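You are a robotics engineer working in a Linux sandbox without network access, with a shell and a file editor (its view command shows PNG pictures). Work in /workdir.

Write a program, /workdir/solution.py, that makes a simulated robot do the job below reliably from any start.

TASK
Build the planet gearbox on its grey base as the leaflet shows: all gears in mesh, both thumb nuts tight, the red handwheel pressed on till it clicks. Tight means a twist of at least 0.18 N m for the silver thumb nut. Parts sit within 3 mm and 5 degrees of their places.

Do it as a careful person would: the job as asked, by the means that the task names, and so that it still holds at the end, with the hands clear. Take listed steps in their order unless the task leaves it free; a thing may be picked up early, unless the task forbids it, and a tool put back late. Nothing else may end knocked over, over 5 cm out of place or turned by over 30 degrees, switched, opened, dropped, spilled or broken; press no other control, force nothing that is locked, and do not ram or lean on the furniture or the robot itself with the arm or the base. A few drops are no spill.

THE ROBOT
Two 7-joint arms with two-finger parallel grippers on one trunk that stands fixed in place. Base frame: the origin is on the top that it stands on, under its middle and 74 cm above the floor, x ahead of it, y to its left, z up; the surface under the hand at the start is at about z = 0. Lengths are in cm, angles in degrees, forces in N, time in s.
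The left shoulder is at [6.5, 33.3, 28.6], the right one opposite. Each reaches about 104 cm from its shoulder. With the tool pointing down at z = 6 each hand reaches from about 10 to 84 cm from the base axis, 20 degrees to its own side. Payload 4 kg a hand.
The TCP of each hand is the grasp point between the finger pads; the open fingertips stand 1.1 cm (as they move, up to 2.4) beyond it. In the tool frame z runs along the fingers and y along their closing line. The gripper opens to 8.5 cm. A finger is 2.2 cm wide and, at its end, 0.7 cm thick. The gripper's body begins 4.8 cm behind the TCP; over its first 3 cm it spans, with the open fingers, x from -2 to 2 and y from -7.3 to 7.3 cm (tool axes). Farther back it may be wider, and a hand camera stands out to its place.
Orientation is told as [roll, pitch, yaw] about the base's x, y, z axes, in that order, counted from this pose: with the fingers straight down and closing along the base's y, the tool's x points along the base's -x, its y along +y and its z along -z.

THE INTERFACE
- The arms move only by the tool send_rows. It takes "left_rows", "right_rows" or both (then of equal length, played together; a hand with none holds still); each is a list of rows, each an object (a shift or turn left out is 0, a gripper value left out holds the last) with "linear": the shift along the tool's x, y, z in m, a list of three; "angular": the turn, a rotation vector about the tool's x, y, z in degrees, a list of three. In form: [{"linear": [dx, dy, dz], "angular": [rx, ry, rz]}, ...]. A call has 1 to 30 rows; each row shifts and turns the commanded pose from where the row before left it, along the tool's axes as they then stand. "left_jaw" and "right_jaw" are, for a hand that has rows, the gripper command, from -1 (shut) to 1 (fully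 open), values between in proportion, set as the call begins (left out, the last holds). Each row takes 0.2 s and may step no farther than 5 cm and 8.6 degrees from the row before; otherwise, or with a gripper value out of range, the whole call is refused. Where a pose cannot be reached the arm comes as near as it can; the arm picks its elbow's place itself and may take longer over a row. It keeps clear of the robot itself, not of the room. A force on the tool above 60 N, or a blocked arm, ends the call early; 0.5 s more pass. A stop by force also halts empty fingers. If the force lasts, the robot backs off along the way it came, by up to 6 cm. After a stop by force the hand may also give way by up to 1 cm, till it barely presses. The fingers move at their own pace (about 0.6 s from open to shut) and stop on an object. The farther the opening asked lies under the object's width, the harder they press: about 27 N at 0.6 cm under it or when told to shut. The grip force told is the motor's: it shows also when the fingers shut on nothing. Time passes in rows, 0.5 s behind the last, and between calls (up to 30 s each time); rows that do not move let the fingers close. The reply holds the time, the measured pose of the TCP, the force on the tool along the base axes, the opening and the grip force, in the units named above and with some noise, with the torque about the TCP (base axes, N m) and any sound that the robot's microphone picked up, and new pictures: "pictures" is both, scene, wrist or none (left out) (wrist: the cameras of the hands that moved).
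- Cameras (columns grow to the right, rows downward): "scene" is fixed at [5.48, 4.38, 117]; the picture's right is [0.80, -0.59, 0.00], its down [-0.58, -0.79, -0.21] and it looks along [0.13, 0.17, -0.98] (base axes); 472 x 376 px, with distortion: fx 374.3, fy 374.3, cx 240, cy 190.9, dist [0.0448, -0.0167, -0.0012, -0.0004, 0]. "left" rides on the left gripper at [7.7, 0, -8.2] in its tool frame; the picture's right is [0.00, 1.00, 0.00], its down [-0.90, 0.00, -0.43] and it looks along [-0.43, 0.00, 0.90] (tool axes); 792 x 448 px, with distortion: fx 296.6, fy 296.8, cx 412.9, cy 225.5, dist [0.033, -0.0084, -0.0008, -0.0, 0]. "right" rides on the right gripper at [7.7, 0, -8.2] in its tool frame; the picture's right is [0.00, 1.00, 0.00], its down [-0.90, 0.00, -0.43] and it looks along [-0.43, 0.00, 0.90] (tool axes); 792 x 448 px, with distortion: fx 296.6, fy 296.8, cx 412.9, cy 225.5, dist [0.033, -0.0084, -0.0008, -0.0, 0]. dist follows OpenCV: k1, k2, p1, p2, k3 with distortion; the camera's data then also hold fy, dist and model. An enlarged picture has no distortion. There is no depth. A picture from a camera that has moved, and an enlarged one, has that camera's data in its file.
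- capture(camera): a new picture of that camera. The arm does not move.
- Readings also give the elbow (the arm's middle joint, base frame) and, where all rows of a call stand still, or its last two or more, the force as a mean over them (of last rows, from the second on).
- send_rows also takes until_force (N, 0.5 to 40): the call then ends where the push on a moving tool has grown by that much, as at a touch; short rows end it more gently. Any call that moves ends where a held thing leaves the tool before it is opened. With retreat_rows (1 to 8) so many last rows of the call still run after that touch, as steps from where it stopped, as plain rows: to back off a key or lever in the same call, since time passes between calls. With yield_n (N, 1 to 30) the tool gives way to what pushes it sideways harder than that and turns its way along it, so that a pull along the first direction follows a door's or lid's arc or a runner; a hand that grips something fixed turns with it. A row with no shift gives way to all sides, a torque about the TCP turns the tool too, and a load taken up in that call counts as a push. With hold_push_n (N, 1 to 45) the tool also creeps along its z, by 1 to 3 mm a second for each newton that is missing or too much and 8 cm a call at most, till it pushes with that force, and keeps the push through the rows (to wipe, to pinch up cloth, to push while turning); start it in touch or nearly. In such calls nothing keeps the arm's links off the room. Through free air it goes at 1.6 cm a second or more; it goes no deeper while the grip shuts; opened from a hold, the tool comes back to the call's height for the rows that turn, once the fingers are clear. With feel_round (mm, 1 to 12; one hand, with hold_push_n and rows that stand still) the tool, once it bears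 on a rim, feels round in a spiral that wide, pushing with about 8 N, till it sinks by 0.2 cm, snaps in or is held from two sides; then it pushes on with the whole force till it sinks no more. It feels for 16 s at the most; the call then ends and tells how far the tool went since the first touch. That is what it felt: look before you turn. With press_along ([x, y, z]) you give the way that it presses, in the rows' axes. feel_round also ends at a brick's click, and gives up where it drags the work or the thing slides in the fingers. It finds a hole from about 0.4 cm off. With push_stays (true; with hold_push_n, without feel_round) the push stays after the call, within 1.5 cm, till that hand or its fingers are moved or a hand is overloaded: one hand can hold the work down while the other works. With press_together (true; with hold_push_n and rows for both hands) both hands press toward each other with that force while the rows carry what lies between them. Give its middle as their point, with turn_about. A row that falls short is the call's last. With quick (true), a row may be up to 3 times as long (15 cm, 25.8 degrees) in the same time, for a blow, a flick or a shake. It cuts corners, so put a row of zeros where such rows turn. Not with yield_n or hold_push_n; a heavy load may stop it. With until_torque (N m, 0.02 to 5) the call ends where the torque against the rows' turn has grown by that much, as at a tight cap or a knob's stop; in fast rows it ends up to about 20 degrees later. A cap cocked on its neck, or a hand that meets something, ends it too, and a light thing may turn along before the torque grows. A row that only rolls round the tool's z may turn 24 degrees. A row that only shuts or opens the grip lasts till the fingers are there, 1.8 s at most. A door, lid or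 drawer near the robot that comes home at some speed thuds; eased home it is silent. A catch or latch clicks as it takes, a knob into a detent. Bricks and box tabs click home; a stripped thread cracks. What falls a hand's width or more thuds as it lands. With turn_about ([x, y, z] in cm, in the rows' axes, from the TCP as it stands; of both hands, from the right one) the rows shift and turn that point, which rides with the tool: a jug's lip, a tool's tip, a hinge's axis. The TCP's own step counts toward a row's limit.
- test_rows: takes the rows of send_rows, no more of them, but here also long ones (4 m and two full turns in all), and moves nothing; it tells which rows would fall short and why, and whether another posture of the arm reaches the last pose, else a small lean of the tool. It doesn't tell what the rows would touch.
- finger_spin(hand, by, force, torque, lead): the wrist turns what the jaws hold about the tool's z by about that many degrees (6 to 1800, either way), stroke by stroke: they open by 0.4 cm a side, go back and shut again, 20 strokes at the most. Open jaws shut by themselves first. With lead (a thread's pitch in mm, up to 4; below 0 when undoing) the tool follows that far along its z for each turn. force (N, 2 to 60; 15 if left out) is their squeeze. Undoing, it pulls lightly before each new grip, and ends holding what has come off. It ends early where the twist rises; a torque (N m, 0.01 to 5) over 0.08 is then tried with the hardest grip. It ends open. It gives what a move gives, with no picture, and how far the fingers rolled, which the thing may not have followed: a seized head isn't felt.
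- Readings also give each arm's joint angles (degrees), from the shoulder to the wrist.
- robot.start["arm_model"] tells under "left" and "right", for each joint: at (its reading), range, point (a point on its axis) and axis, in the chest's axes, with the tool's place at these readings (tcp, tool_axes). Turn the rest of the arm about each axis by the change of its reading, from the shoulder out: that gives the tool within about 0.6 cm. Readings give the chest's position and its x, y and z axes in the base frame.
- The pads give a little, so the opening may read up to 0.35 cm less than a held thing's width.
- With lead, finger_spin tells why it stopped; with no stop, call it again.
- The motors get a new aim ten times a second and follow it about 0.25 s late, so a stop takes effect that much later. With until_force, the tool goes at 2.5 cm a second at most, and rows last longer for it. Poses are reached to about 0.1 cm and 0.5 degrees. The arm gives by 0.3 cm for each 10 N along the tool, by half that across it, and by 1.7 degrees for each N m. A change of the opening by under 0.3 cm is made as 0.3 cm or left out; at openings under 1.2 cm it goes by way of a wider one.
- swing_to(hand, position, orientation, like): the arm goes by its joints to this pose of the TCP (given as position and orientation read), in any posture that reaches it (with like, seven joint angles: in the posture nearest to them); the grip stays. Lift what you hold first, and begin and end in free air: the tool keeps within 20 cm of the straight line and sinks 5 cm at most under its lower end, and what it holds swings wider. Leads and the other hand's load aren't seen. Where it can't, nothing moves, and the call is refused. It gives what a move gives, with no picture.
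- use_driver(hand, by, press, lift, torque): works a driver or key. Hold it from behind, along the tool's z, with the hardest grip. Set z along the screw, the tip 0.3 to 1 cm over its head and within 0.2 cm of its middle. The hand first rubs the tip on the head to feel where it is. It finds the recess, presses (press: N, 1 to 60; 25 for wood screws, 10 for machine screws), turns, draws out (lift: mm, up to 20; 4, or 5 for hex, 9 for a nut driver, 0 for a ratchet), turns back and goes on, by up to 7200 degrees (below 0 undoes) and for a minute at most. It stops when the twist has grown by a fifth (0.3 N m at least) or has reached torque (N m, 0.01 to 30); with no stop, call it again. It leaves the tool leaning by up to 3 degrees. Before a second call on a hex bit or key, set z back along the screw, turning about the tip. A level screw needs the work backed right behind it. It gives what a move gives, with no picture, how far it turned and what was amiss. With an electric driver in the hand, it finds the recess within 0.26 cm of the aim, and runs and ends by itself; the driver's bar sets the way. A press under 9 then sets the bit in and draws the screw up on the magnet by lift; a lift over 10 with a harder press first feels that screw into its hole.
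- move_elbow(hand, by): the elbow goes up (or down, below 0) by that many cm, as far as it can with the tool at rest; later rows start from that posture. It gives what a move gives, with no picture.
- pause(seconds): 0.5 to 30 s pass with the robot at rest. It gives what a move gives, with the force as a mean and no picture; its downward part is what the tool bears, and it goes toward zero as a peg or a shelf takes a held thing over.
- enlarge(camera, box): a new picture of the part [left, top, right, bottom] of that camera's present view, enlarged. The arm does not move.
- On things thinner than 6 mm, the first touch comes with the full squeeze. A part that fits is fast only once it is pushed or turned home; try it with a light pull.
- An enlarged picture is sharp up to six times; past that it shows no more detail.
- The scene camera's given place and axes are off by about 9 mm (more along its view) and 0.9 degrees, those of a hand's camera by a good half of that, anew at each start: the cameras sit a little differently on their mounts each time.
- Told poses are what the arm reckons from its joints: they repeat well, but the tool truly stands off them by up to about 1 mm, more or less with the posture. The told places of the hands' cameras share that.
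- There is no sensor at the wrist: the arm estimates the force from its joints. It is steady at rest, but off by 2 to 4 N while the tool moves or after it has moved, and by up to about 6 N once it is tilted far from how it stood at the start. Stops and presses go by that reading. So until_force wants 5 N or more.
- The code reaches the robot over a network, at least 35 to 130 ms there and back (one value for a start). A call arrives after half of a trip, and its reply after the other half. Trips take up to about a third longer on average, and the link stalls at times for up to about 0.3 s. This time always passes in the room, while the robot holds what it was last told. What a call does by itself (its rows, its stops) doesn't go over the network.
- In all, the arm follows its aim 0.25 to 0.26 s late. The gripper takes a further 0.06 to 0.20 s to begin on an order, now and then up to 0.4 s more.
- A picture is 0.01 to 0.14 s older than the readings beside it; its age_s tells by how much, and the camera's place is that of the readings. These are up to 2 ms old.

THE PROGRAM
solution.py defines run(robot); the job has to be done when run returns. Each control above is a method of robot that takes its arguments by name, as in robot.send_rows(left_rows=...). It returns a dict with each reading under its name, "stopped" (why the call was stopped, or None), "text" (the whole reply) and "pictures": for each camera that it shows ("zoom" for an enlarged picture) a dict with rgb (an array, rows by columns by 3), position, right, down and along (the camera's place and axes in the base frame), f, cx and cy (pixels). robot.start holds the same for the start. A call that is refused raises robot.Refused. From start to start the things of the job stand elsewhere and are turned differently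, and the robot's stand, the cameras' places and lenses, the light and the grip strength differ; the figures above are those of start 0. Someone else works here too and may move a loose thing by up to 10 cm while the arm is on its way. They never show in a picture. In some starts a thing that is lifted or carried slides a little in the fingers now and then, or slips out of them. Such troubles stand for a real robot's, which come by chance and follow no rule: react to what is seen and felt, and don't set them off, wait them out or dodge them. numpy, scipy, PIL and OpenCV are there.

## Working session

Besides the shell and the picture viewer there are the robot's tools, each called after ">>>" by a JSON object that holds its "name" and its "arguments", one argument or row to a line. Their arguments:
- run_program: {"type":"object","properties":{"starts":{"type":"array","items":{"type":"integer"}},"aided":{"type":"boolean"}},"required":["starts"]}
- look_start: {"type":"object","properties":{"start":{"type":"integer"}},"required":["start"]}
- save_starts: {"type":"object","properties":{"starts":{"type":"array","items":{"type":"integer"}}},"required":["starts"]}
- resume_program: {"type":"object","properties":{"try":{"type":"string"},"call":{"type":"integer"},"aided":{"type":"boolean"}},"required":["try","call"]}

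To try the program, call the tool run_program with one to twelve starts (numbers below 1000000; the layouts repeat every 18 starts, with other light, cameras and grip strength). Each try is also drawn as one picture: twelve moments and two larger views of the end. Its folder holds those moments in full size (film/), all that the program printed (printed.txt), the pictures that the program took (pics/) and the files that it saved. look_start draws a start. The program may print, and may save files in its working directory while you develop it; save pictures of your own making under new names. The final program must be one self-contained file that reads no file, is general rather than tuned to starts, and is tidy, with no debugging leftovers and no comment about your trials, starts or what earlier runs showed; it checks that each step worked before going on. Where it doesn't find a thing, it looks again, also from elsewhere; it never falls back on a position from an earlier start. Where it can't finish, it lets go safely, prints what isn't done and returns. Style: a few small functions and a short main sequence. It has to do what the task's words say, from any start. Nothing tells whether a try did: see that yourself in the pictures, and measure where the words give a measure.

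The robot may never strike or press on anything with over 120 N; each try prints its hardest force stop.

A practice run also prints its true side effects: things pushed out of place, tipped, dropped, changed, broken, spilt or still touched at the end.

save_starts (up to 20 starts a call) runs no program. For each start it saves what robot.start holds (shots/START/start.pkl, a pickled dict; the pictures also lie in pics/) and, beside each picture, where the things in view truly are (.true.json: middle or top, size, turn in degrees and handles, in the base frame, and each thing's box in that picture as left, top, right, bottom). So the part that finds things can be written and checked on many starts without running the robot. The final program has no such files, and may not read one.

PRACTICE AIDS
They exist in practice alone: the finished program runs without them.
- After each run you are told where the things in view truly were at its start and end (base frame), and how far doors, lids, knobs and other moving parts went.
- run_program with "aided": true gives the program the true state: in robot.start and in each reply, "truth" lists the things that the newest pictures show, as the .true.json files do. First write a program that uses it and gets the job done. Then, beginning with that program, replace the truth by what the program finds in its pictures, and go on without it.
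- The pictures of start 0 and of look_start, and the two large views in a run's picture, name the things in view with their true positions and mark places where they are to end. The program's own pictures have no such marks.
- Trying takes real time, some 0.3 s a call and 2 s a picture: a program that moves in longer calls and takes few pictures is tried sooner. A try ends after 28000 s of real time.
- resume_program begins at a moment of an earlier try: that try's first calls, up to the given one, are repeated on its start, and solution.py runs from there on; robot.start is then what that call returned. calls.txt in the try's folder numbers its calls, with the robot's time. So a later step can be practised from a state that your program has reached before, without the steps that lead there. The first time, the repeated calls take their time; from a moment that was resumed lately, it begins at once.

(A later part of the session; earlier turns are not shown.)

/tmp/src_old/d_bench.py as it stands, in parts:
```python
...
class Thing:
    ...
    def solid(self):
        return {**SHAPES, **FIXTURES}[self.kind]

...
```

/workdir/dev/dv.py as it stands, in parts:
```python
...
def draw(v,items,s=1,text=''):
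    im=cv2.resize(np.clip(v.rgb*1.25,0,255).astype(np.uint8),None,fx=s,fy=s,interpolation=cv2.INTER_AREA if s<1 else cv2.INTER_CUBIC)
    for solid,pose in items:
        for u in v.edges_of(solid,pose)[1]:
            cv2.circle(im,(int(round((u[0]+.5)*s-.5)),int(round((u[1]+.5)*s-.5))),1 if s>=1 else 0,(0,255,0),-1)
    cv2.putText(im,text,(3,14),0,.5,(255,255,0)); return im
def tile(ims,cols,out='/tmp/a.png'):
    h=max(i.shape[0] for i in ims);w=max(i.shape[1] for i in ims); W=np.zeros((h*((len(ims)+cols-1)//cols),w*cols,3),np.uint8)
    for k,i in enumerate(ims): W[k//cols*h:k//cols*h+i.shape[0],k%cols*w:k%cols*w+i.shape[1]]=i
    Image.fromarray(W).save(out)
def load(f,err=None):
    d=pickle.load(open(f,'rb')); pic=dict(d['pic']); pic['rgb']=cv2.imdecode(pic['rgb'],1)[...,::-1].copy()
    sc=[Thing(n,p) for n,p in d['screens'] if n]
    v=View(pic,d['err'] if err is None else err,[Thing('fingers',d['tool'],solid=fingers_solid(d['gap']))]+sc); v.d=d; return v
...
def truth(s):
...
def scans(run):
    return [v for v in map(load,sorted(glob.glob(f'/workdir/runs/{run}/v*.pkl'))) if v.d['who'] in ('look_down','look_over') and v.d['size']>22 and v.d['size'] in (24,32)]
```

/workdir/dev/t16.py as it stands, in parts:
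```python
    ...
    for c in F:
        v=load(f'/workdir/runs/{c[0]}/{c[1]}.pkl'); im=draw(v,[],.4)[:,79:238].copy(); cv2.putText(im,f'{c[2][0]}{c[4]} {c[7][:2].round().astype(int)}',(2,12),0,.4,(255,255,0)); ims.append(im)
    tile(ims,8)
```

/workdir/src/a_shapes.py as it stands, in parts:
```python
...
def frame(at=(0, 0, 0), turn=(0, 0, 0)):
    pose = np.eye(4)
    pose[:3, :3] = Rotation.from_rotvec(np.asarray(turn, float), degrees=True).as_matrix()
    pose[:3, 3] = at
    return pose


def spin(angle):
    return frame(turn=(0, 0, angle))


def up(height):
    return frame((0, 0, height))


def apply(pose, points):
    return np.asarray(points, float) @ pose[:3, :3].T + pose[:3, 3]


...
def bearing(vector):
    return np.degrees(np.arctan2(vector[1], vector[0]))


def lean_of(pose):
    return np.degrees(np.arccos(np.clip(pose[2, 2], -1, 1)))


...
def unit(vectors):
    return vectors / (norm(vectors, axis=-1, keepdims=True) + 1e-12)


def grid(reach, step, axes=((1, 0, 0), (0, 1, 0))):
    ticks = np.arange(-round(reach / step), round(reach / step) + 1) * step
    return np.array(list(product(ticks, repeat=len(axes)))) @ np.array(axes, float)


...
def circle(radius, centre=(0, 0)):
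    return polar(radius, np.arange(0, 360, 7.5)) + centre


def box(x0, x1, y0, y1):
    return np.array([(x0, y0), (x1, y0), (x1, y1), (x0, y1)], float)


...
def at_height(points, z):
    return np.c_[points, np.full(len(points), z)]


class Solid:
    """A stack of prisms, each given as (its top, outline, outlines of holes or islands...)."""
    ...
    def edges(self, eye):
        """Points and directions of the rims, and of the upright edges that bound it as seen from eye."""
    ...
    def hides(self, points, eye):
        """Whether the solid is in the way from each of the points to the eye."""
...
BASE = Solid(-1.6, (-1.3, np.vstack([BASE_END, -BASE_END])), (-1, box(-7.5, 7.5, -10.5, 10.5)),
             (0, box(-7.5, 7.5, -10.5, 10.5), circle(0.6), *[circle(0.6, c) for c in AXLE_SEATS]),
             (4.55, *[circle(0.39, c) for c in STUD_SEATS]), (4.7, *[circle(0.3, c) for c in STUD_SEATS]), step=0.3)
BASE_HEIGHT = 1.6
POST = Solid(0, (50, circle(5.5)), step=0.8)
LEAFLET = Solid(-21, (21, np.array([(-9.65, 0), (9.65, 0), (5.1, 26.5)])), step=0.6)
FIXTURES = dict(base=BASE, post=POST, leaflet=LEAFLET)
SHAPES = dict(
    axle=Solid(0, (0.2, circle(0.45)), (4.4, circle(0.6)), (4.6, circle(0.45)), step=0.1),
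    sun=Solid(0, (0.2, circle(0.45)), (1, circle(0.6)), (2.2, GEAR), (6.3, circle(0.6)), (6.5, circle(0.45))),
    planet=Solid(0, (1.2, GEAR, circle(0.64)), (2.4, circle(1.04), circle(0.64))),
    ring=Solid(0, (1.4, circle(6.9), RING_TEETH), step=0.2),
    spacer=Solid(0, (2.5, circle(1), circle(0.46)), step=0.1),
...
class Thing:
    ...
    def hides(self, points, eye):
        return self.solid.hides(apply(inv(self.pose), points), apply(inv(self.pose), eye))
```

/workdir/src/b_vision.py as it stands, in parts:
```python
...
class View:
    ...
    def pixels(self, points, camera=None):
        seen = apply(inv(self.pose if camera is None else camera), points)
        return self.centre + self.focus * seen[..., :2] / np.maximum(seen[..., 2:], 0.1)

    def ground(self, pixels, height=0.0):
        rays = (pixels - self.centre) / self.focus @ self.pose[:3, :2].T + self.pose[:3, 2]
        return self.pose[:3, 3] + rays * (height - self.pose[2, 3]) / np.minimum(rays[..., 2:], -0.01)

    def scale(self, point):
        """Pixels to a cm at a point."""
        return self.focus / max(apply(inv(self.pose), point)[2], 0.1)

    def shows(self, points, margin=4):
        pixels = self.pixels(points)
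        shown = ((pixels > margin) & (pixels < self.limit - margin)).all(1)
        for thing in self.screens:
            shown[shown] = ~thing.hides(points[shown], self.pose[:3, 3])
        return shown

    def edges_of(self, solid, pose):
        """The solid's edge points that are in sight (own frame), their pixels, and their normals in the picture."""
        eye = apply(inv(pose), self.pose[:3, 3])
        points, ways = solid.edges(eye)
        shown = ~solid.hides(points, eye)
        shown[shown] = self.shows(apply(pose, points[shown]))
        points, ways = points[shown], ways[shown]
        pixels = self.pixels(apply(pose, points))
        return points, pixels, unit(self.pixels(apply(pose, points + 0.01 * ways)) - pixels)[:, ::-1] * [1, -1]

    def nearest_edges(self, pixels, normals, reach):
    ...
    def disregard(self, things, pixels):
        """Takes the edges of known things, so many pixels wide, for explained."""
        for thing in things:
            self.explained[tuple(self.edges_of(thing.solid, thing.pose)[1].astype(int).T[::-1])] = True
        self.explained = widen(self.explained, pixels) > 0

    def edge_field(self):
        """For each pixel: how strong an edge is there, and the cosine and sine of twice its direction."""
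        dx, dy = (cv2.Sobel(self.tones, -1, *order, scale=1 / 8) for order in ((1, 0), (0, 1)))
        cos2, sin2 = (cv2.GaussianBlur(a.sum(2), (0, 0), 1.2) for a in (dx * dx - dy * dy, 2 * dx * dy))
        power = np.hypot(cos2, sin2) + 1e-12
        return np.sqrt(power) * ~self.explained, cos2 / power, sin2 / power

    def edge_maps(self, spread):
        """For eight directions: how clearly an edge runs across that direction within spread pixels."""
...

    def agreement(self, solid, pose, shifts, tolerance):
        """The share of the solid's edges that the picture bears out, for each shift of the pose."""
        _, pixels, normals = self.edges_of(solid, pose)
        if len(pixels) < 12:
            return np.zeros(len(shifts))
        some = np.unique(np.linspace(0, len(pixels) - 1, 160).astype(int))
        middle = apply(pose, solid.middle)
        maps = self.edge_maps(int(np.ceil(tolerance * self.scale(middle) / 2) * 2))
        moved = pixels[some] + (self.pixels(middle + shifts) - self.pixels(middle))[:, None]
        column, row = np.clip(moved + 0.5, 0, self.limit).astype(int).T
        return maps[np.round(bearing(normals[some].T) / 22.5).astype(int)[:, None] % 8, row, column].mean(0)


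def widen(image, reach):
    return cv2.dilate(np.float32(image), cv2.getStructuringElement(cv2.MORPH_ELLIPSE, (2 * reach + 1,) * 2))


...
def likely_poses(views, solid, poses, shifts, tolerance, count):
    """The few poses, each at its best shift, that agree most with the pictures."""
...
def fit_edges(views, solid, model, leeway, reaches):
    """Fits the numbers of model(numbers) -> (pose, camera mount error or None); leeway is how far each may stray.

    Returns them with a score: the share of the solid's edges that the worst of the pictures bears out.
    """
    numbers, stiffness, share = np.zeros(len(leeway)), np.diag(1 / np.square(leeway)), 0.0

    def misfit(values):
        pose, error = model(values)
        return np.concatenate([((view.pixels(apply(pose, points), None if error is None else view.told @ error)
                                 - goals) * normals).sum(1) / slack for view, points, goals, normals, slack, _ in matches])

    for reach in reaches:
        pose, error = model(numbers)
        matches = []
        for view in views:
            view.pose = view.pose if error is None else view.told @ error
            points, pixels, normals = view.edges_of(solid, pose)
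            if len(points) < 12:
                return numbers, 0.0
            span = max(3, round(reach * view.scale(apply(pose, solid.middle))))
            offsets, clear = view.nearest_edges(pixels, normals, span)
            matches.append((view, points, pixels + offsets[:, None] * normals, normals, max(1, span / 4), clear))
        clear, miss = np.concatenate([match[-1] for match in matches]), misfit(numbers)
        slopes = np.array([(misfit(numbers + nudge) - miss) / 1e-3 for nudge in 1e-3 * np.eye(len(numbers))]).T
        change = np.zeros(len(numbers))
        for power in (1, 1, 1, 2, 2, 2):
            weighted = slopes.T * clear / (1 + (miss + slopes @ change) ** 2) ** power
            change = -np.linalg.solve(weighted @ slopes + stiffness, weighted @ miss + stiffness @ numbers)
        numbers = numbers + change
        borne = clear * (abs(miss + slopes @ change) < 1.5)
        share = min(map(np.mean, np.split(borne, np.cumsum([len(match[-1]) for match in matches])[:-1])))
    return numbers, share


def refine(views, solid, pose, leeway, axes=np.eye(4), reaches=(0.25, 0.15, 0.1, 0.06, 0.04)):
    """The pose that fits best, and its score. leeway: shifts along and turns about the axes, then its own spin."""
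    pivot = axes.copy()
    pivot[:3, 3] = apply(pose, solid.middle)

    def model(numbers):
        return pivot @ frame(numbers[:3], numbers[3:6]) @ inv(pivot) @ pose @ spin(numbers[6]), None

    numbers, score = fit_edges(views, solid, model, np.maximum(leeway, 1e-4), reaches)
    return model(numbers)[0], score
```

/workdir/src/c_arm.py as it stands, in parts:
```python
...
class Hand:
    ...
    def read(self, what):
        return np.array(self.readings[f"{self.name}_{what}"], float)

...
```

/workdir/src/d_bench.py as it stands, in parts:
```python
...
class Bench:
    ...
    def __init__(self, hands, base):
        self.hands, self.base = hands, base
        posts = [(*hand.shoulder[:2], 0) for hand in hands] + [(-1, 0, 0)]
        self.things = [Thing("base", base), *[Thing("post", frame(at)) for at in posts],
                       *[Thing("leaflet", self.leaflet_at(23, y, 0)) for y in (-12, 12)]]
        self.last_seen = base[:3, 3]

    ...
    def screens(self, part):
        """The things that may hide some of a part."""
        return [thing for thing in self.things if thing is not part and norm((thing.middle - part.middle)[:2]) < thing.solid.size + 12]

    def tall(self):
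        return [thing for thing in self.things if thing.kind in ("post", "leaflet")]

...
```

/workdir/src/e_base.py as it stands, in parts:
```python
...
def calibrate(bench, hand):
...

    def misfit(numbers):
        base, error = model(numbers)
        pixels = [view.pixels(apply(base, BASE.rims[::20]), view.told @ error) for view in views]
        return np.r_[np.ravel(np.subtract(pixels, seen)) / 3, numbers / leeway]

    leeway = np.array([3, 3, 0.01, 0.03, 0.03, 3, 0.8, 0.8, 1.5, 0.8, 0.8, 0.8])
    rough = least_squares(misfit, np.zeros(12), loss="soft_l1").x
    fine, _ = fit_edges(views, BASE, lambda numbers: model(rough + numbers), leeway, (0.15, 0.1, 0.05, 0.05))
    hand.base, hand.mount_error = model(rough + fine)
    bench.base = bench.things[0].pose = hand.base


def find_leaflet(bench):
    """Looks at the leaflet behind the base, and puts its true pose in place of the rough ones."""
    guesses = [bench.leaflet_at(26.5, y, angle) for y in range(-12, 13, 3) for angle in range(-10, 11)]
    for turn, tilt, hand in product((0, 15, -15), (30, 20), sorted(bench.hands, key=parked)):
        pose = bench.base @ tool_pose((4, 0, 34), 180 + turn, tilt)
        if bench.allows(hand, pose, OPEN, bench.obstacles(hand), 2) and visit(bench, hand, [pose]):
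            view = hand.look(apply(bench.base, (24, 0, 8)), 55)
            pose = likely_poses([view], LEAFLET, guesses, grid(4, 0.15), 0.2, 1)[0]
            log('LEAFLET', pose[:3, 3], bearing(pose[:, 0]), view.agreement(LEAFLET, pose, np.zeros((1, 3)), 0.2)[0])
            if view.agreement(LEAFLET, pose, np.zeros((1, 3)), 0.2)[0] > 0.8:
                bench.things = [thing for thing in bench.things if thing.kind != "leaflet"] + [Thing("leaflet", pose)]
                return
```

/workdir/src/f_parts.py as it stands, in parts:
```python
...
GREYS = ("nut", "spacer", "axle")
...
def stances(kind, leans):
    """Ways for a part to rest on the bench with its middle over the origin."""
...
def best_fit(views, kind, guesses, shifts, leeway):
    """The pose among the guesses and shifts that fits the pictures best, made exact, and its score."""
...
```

View /tmp/a.png

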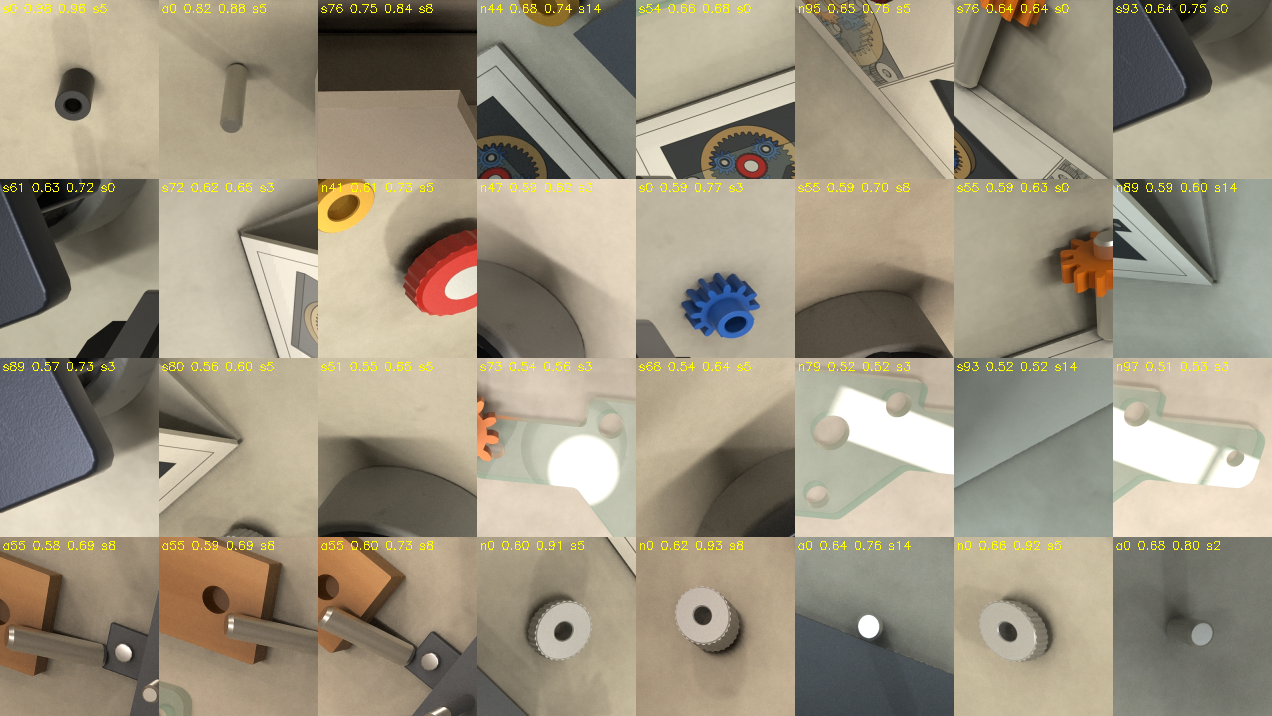

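```bash
cd /workdir/dev && export OMP_NUM_THREADS=1 OPENBLAS_NUM_THREADS=1 && cat > t17.py <<'EOF'
from t16 import *
D=[x for f in sorted(glob.glob('/tmp/f_019*.pkl')) for x in pickle.load(open(f,'rb'))]
D=[x for x in D if max(f[4] for f in x[1])>.36][int(sys.argv[1])::2]
out=[]
for c,F in D:
    T=truth(int(c[0].split('start')[1]))
    if '5' in c[0][9:]: 
        for k,p in (('axle',(6.6,-23.9,2.3)),('spacer',(13.8,-17.2,1.3))):
            t=Thing(k,frame(p)); t.c=np.array(p); t.tilt=0; T.append(t)
    v=load(f'/workdir/runs/{c[0]}/{c[1]}.pkl')
    known=[Thing(k,p) for k,p,_ in v.d['things']]
    known=[t for t in known if t.kind not in GREYS or any(x.kind==t.kind and norm((x.c-t.middle)[:2])<.5 for x in T)]
    v.disregard(known,int(.2*v.scale(v.d['point']))); point=v.d['point']; fits=[]
    for n,(leans,lee) in enumerate((((0,),(0.5, 0.5, 0.1, 0.1, 0.1, 0)),((20,38,55,72,90),(0.5, 0.5, 0.5, 8, 8, 8)))):
        for j,kind in enumerate(GREYS):
            if F[n*3+j][4]<.25: continue
            pose,sc=best_fit([v],kind,[frame((*point[:2],0))@p for p in stances(kind,leans)],grid(2.4,2.4/18),lee); S=SHAPES[kind]
            real=any(x.kind==kind and norm((x.c-apply(pose,S.middle))[:2])<.5 and abs(x.tilt-lean_of(pose))<15 for x in T)
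            fits.append((kind,pose,real,any(norm((t.middle-apply(pose,S.middle))[:2])<1 for t in known if t.kind==kind)))
    out.append((c,[(t.kind,t.pose) for t in known],fits))
pickle.dump(out,open(f'/tmp/g_{sys.argv[1]}.pkl','wb'))
EOF
time (python3 t17.py 0 & python3 t17.py 1; wait)
cat > t18.py <<'EOF'
from t16 import *
D=[x for f in glob.glob('/tmp/g_*.pkl') for x in pickle.load(open(f,'rb'))]
R=[]
for c,known,fits in D:
    v=load(f'/workdir/runs/{c[0]}/{c[1]}.pkl'); sc=v.scale(v.d['point']); v.disregard([Thing(*k) for k in known],int(.2*sc))
    st,c2,s2=v.edge_field(); maps=v.edge_maps(2)
    for kind,pose,real,dup in fits:
        S=SHAPES[kind]; eye=apply(inv(pose),v.pose[:3,3]); pts=S.edges(eye)[0]; n=(~S.hides(pts,eye)).sum()
        _,px,nr=v.edges_of(S,pose)
        if len(px)<12 or dup: continue
        col,row=(px+.5).astype(int).T; b=np.round(bearing(nr.T)/22.5).astype(int)%8
        ag=maps[b,row,col]; vis=len(px)/n
        w=1/KDTree(px).query_ball_point(px,.15*sc,return_length=True)
        w2=w/(np.bincount(b//2,w,4)[b//2]+1.5)
        hull=np.zeros(st.shape,np.uint8); cv2.fillConvexPoly(hull,cv2.convexHull(np.int32(v.pixels(apply(pose,S.rims)))),1)
        halo=(widen(hull,int(.6*sc))>0)&(widen(hull,int(.2*sc))==0)
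        h=np.mean(st[halo]>.025)
        R.append((kind,real,any(f[2] for f in fits),lean_of(pose),c,vis*ag.mean(),vis*np.average(ag,weights=w),vis*np.average(ag,weights=w2),vis*ag.mean()-2*h,vis*np.average(ag,weights=w)-2*h))
for j,name in enumerate(('agree','len','dir','halo','len-halo'),5):
    print(name)
    for k in GREYS:
        tr={}
        for r in R:
            if r[0]==k and r[1]: tr[r[4][:2]]=max(tr.get(r[4][:2],0),r[j])
        print('  ',k,len(tr),'true',np.sort(list(tr.values()))[:6],'false',np.sort([r[j] for r in R if r[0]==k and not r[2]])[::-1][:6],'other',np.sort([r[j] for r in R if r[0]==k and r[2] and not r[1]])[::-1][:4])
EOF
python3 t18.py
```

```text
agree
   nut 12 true [0.82 0.92 0.92 0.93 0.94 0.94] false [0.77 0.76 0.76 0.74 0.7  0.66] other [0.96 0.96 0.95 0.94]
   spacer 12 true [0.96 0.96 0.96 0.97 0.97 0.97] false [0.83 0.77 0.74 0.74 0.73 0.72] other [0.97 0.97 0.92 0.82]
   axle 20 true [0.73 0.73 0.79 0.8  0.81 0.82] false [0.71 0.65 0.64 0.63 0.6  0.6 ] other [0.88 0.78 0.78 0.77]
len
   nut 12 true [0.82 0.92 0.92 0.93 0.94 0.94] false [0.75 0.74 0.74 0.66 0.65 0.64] other [0.96 0.96 0.95 0.94]
   spacer 12 true [0.96 0.96 0.97 0.97 0.97 0.97] false [0.75 0.75 0.74 0.67 0.65 0.63] other [0.97 0.96 0.92 0.82]
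   axle 20 true [0.76 0.77 0.78 0.79 0.8  0.83] false [0.71 0.66 0.65 0.63 0.6  0.59] other [0.88 0.78 0.78 0.76]
dir
   nut 12 true [0.82 0.92 0.92 0.93 0.94 0.94] false [0.68 0.64 0.62 0.61 0.55 0.55] other [0.96 0.96 0.95 0.94]
   spacer 12 true [0.96 0.97 0.97 0.97 0.97 0.97] false [0.76 0.74 0.7  0.66 0.64 0.61] other [0.97 0.96 0.92 0.81]
   axle 20 true [0.73 0.73 0.75 0.79 0.8  0.8 ] false [0.67 0.67 0.63 0.6  0.59 0.58] other [0.88 0.78 0.78 0.77]
halo
   nut 12 true [0.65 0.67 0.68 0.7  0.76 0.78] false [0.58 0.54 0.54 0.51 0.47 0.47] other [0.8  0.74 0.74 0.71]
   spacer 12 true [0.94 0.94 0.94 0.96 0.96 0.96] false [0.57 0.49 0.48 0.47 0.47 0.46] other [0.82 0.81 0.78 0.76]
   axle 20 true [0.58 0.64 0.65 0.65 0.78 0.8 ] false [0.61 0.49 0.44 0.42 0.41 0.4 ] other [0.81 0.74 0.69 0.69]
len-halo
   nut 12 true [0.65 0.68 0.68 0.69 0.76 0.77] false [0.56 0.5  0.42 0.41 0.41 0.4 ] other [0.79 0.75 0.74 0.71]
   spacer 12 true [0.94 0.94 0.95 0.96 0.96 0.96] false [0.6  0.43 0.41 0.4  0.39 0.38] other [0.82 0.81 0.77 0.76]
   axle 20 true [0.61 0.66 0.68 0.68 0.77 0.78] false [0.62 0.47 0.44 0.43 0.41 0.4 ] other [0.8  0.74 0.71 0.68]
real	3m6.074s
user	6m5.404s
sys	0m1.290s
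```

```bash
cd /workdir/dev && cat > t19.py <<'EOF'
from dv import *
ims=[]
for s in (0,2,3,8,14,5):
    for v in scans(f'019_start{s}'):
        v.screens=v.screens[:1]
        if v.shows(np.array([(0,0,0.),(0,0,8)]),30).all():
            im=draw(v,[],.8)
            for z,col in ((0,(0,255,0)),(10,(255,0,0))):
                for u in v.pixels(at_height(circle(5.5,(-1,0)),z))*.8: cv2.circle(im,tuple(u.astype(int).tolist()),1,col,-1)
            cv2.putText(im,f'{s} {v.pose[:3,3].round()}',(3,14),0,.5,(255,255,0)); ims.append(im); print(s,v.d['point'])
tile(ims[:6],2)
EOF
python3 t19.py
```

```text
0 [ 0.26 20.56 -0.02]
3 [  2.91 -17.04  -0.01]
14 [15.29 -3.9   0.01]
5 [ 6.95 15.57 -0.07]
```

View /tmp/a.png

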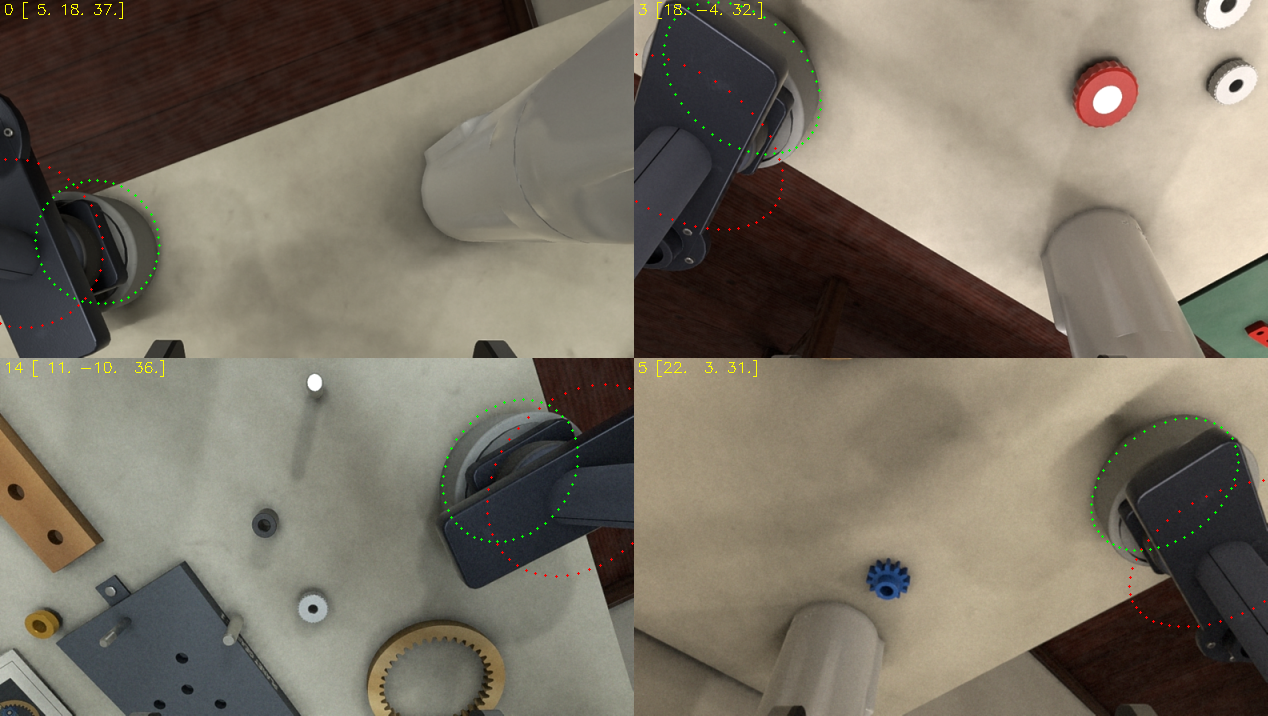

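```bash
cd /workdir/dev && cat > t19.py <<'EOF'
from dv import *
V={}
for s in (0,3,14,5):
    for v in scans(f'019_start{s}'):
        v.screens=v.screens[:1]
        if v.shows(np.array([(0,0,0.),(0,0,8)]),30).all(): V[s]=v
P={14:[(555,199),(589,288)],5:[(622,159),(756,98)],3:[(184,90)],0:[(137,431)]}
for z in (6,8,10,12,14,16):
    print(z,{s:[V[s].ground(np.array(p,float),z)[:2].round(1).tolist() for p in ps] for s,ps in P.items()})
EOF
python3 t19.py
```

```text
6 {14: [[6.1, -1.4], [6.3, 4.7]], 5: [[5.1, 1.9], [3.9, -4.1]], 3: [[5.0, -2.1]], 0: [[7.5, 0.8]]}
8 {14: [[6.4, -2.0], [6.7, 3.7]], 5: [[6.5, 2.0], [5.3, -3.5]], 3: [[6.0, -2.2]], 0: [[7.4, 1.9]]}
10 {14: [[6.7, -2.6], [7.0, 2.7]], 5: [[7.8, 2.2], [6.7, -2.9]], 3: [[7.1, -2.4]], 0: [[7.2, 3.0]]}
12 {14: [[7.1, -3.2], [7.3, 1.7]], 5: [[9.1, 2.3], [8.1, -2.3]], 3: [[8.1, -2.6]], 0: [[7.1, 4.1]]}
14 {14: [[7.4, -3.8], [7.6, 0.7]], 5: [[10.4, 2.4], [9.6, -1.7]], 3: [[9.2, -2.7]], 0: [[6.9, 5.2]]}
16 {14: [[7.8, -4.4], [8.0, -0.3]], 5: [[11.7, 2.5], [11.0, -1.2]], 3: [[10.2, -2.9]], 0: [[6.8, 6.4]]}
```

```bash
cd /workdir && python3 - <<'EOF'
s=open('src/a_shapes.py').read()
s=s.replace('''FIXTURES = dict(base=BASE, post=POST, leaflet=LEAFLET)''','''MAST = Solid(0, (4, circle(5.8)), (9.9, box(-12, 7.3, -3.2, 3.2)), (50, box(-20, 1.5, -3.2, 3.2)), step=0.5)
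FIXTURES = dict(base=BASE, post=POST, mast=MAST, leaflet=LEAFLET)''')
open('src/a_shapes.py','w').write(s)
s=open('src/d_bench.py').read()
s=s.replace('''        posts = [(*hand.shoulder[:2], 0) for hand in hands] + [(-1, 0, 0)]
        self.things = [Thing("base", base), *[Thing("post", frame(at)) for at in posts],
''','''        self.things = [Thing("base", base), Thing("mast", frame()), *[Thing("post", frame((*hand.shoulder[:2], 0))) for hand in hands],
''').replace('in ("post", "leaflet")]','in ("post", "mast", "leaflet")]')
open('src/d_bench.py','w').write(s)

s=open('src/b_vision.py').read()
s=s.replace('''        """The solid's edge points that are in sight (own frame), their pixels, and their normals in the picture."""
        eye = apply(inv(pose), self.pose[:3, 3])
        points, ways = solid.edges(eye)
        shown = ~solid.hides(points, eye)
        shown[shown] = self.shows(apply(pose, points[shown]))
        points, ways = points[shown], ways[shown]
        pixels = self.pixels(apply(pose, points))
        return points, pixels, unit(self.pixels(apply(pose, points + 0.01 * ways)) - pixels)[:, ::-1] * [1, -1]
''','''        """The solid's edge points in sight (own frame), their pixels and normals, and what share they are of those that face the camera."""
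        eye = apply(inv(pose), self.pose[:3, 3])
        points, ways = solid.edges(eye)
        facing = np.flatnonzero(~solid.hides(points, eye))
        shown = facing[self.shows(apply(pose, points[facing]))]
        pixels, further = (self.pixels(apply(pose, points[shown] + step * ways[shown])) for step in (0, 0.01))
        return points[shown], pixels, unit(further - pixels)[:, ::-1] * [1, -1], len(shown) / len(facing)
''')
i=s.index('    def agreement'); j=s.index('def widen')
s=s[:i]+'''    def agreement(self, solid, pose, shifts=np.zeros((1, 3)), tolerance=0.04):
        """How well the picture bears out the solid's edges (0 to 1), for each shift of the pose. Each direction counts alike."""
        _, pixels, normals, in_sight = self.edges_of(solid, pose)
        if len(pixels) < 12:
            return np.zeros(len(shifts))
        some = np.unique(np.linspace(0, len(pixels) - 1, 160).astype(int))
        direction = np.round(bearing(normals[some].T) / 22.5).astype(int) % 8
        weights = 1 / (np.bincount(direction // 2)[direction // 2] + 0.1 * len(some))
        middle = apply(pose, solid.middle)
        maps = self.edge_maps(int(np.ceil(tolerance * self.scale(middle) / 2) * 2))
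        moved = pixels[some] + (self.pixels(middle + shifts) - self.pixels(middle))[:, None]
        column, row = np.clip(moved + 0.5, 0, self.limit).astype(int).T
        return min(1, in_sight / 0.7) * np.average(maps[direction[:, None], row, column], axis=0, weights=weights)


'''+s[j:]
s=s.replace('''leeway is how far each may stray.

    Returns them with a score: the share of the solid's edges that the worst of the pictures bears out.
    """
    numbers, stiffness, share = np.zeros(len(leeway)), np.diag(1 / np.square(leeway)), 0.0
''','''leeway is how far each may stray."""
    numbers, stiffness = np.zeros(len(leeway)), np.diag(1 / np.square(leeway))
''')
s=s.replace('points, pixels, normals = view.edges_of(solid, pose)\n            if len(points) < 12:\n                return numbers, 0.0','points, pixels, normals, _ = view.edges_of(solid, pose)\n            if len(points) < 12:\n                return numbers')
i=s.index('        borne = clear'); j=s.index('def refine')
s=s[:i]+'    return numbers\n\n\n'+s[j:]
s=s.replace('''    numbers, score = fit_edges(views, solid, model, np.maximum(leeway, 1e-4), reaches)
    return model(numbers)[0], score
''','''    fitted = model(fit_edges(views, solid, model, np.maximum(leeway, 1e-4), reaches))[0]
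    return fitted, min(view.agreement(solid, fitted)[0] for view in views)
''').replace('''The pose that fits best, and its score. leeway''','''The pose that fits best, and its score in the worst picture. leeway''')
open('src/b_vision.py','w').write(s)
s=open('src/e_base.py').read()
s=s.replace('fine, _ = fit_edges','fine = fit_edges').replace('np.zeros((1, 3)), 0.2)[0]','tolerance=0.2)[0]')
open('src/e_base.py','w').write(s)
EOF
cat > dev/t20.py <<'EOF'
from dv import *
ST=frame(turn=(90,0,0))
for run in sorted(glob.glob('/workdir/runs/01[569]*'))[int(sys.argv[1])::2]:
    V=[load(f) for f in sorted(glob.glob(run+'/v0[01]*.pkl'))[:16]]
    if len(V)<14: continue
    base=[v for v in V if v.d['who']=='find_leaflet'][0].d['base']; line=run[-11:]
    for v in V:
        if v.d['who']=='find_base':
            grey = cv2.medianBlur(v.rgb[..., 1], 15)
            depth = cv2.distanceTransform(np.pad(np.uint8(grey < 0.68 * np.percentile(grey, 75)), 1), cv2.DIST_L2, 5)[1:-1, 1:-1]
            for _ in range(3):
                _, radius, _, pixel = cv2.minMaxLoc(depth)
                cv2.circle(depth, pixel, int(2 * radius) + 1, 0, -1)
                guesses = [frame(v.ground(pixel, BASE_HEIGHT)) @ spin(angle) for angle in range(0, 360, 3)]
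                pose, score = max((refine([v], BASE, guess, (2, 2, 2, 1, 1, 0, 5), reaches=(0.6, 0.4, 0.3, 0.2, 0.1)) for guess in likely_poses([v], BASE, guesses, grid(5, 0.3), 0.25, 6)), key=lambda fit: fit[1])
                line+=f' B{score:.2f}/{norm((pose-base)[:2,3]):.0f}/{bearing(pose[:,0]):.0f}'
        if v.d['who']=='calibrate':
            guess = likely_poses([v], BASE, [base @ up(z) for z in range(-2, 3)], grid(3, 0.2), 0.2, 1)[0]
            line+=f' {refine([v], BASE, guess, (2, 2, 2, 2, 2, 0, 3), reaches=(0.6, 0.4, 0.3, 0.2, 0.1))[1]:.2f}'
        if v.d['who']=='find_leaflet':
            G=[base@frame((26.5,y,-1.6))@spin(a)@ST for y in range(-12,13,3) for a in range(-10,11)]
            p=likely_poses([v],LEAFLET,G,grid(4,.15),.2,1)[0]; p2,s2=refine([v],LEAFLET,p,(1,1,0,0,0,1,0),reaches=(.3,.3))
            T=[t for t in truth(int(run.split('start')[1])) if t.kind=='leaflet']
            if T: line+=f' L{(p-T[0].pose)[:2,3]}{bearing(p[:,0])-bearing(T[0].pose[:,0]):.0f} {(p2-T[0].pose)[:2,3]}{bearing(p2[:,0])-bearing(T[0].pose[:,0]):.0f} {s2:.2f}'
    print(line)
EOF
cd dev; export OMP_NUM_THREADS=1 OPENBLAS_NUM_THREADS=1; time (python3 t20.py 0 & python3 t20.py 1; wait)
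```

```text
/015_start0 B0.97/0/-0 B0.25/38/65 B0.32/35/172 0.84 0.97 0.86 0.78 0.92 0.82 0.94 0.84 0.95 0.96 0.83 0.92 L[0.3  0.58]1 [0.24 0.63]0 0.98
/016_start0 B0.97/0/-0 B0.25/38/65 B0.32/35/172 0.85 0.95 0.86 0.79 0.92 0.83 0.95 0.85 0.95 0.96 0.83 0.91 L[0.15 0.08]1 [0.21 0.21]-0 0.98
016_start14 B0.96/1/0 B0.40/12/-171 B0.42/26/44 0.78 0.93 0.89 0.77 0.84 0.85 0.92 0.93 0.95 0.96 0.80 0.94 L[0.66 0.69]-0 [0.47 0.58]-1 0.93
/016_start7 B0.97/0/-1 B0.34/41/-1 B0.33/18/-103 0.71 0.94 0.83 0.74 0.95 0.70 0.94 0.87 0.95 0.96 0.75 0.96 L[0.1  0.03]2 [0.27 0.13]-0 0.98
/019_start0 B0.97/0/-0 B0.25/38/65 B0.32/35/172 0.84 0.96 0.85 0.78 0.93 0.82 0.94 0.85 0.95 0.96 0.84 0.91 L[ 0.31 -0.3 ]2 [ 0.42 -0.42]1 0.97
/019_start2 B0.97/0/0 B0.37/21/100 B0.22/27/-50 0.74 0.92 0.86 0.74 0.93 0.87 0.93 0.83 0.94 0.96 0.75 0.94
/019_start5 B0.97/1/1 B0.32/61/174 B0.25/38/-20 0.66 0.95 0.93 0.68 0.94 0.82 0.94 0.83 0.84 0.96 0.61 0.91 L[1.01 0.43]-1 [0.88 0.56]-1 0.93
015_start11 B0.93/1/2 B0.28/65/-8 B0.25/32/148 0.80 0.91 0.94 0.66 0.93 0.73 0.93 0.93 0.96 0.97 0.91 0.90 L[-0.26  0.65]0 [-0.2   0.71]-0 0.81
016_start12 B0.96/0/-0 B0.30/55/11 B0.15/43/-40 0.63 0.88 0.93 0.67 0.93 0.83 0.93 0.94 0.89 0.94 0.70 0.94 L[ 0.24 -0.35]-0 [ 0.45 -0.37]-0 0.98
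/016_start5 B0.97/1/1 B0.30/61/172 B0.26/38/-20 0.66 0.94 0.93 0.68 0.95 0.82 0.94 0.83 0.84 0.96 0.81 0.91 L[0.76 0.12]-1 [0.7 0.5]-0 0.92
/016_start8 B0.97/0/-0 B0.38/36/157 B0.36/42/1 0.79 0.94 0.88 0.75 0.94 0.84 0.92 0.92 0.96 0.95 0.77 0.95 L[ 0.13 -0.12]-0 [ 0.34 -0.16]-0 0.96
019_start14 B0.96/1/0 B0.40/12/-171 B0.42/26/44 0.79 0.94 0.89 0.77 0.85 0.85 0.90 0.92 0.95 0.95 0.78 0.95 L[0.63 0.51]0 [0.43 0.5 ]-1 0.93
/019_start3 B0.97/0/-0 B0.12/34/-147 B0.28/41/11 0.75 0.93 0.92 0.78 0.95 0.81 0.93 0.82 0.94 0.95 0.66 0.94 L[0.16 0.38]0 [0.52 0.37]-0 0.96
/019_start8 B0.97/0/-0 B0.36/36/-28 B0.36/42/1 0.79 0.95 0.88 0.75 0.94 0.84 0.92 0.91 0.96 0.95 0.78 0.97 L[-0.17  0.04]-1 [-0.02  0.01]-0 0.96
real	1m10.575s
user	2m14.815s
sys	0m4.132s
```

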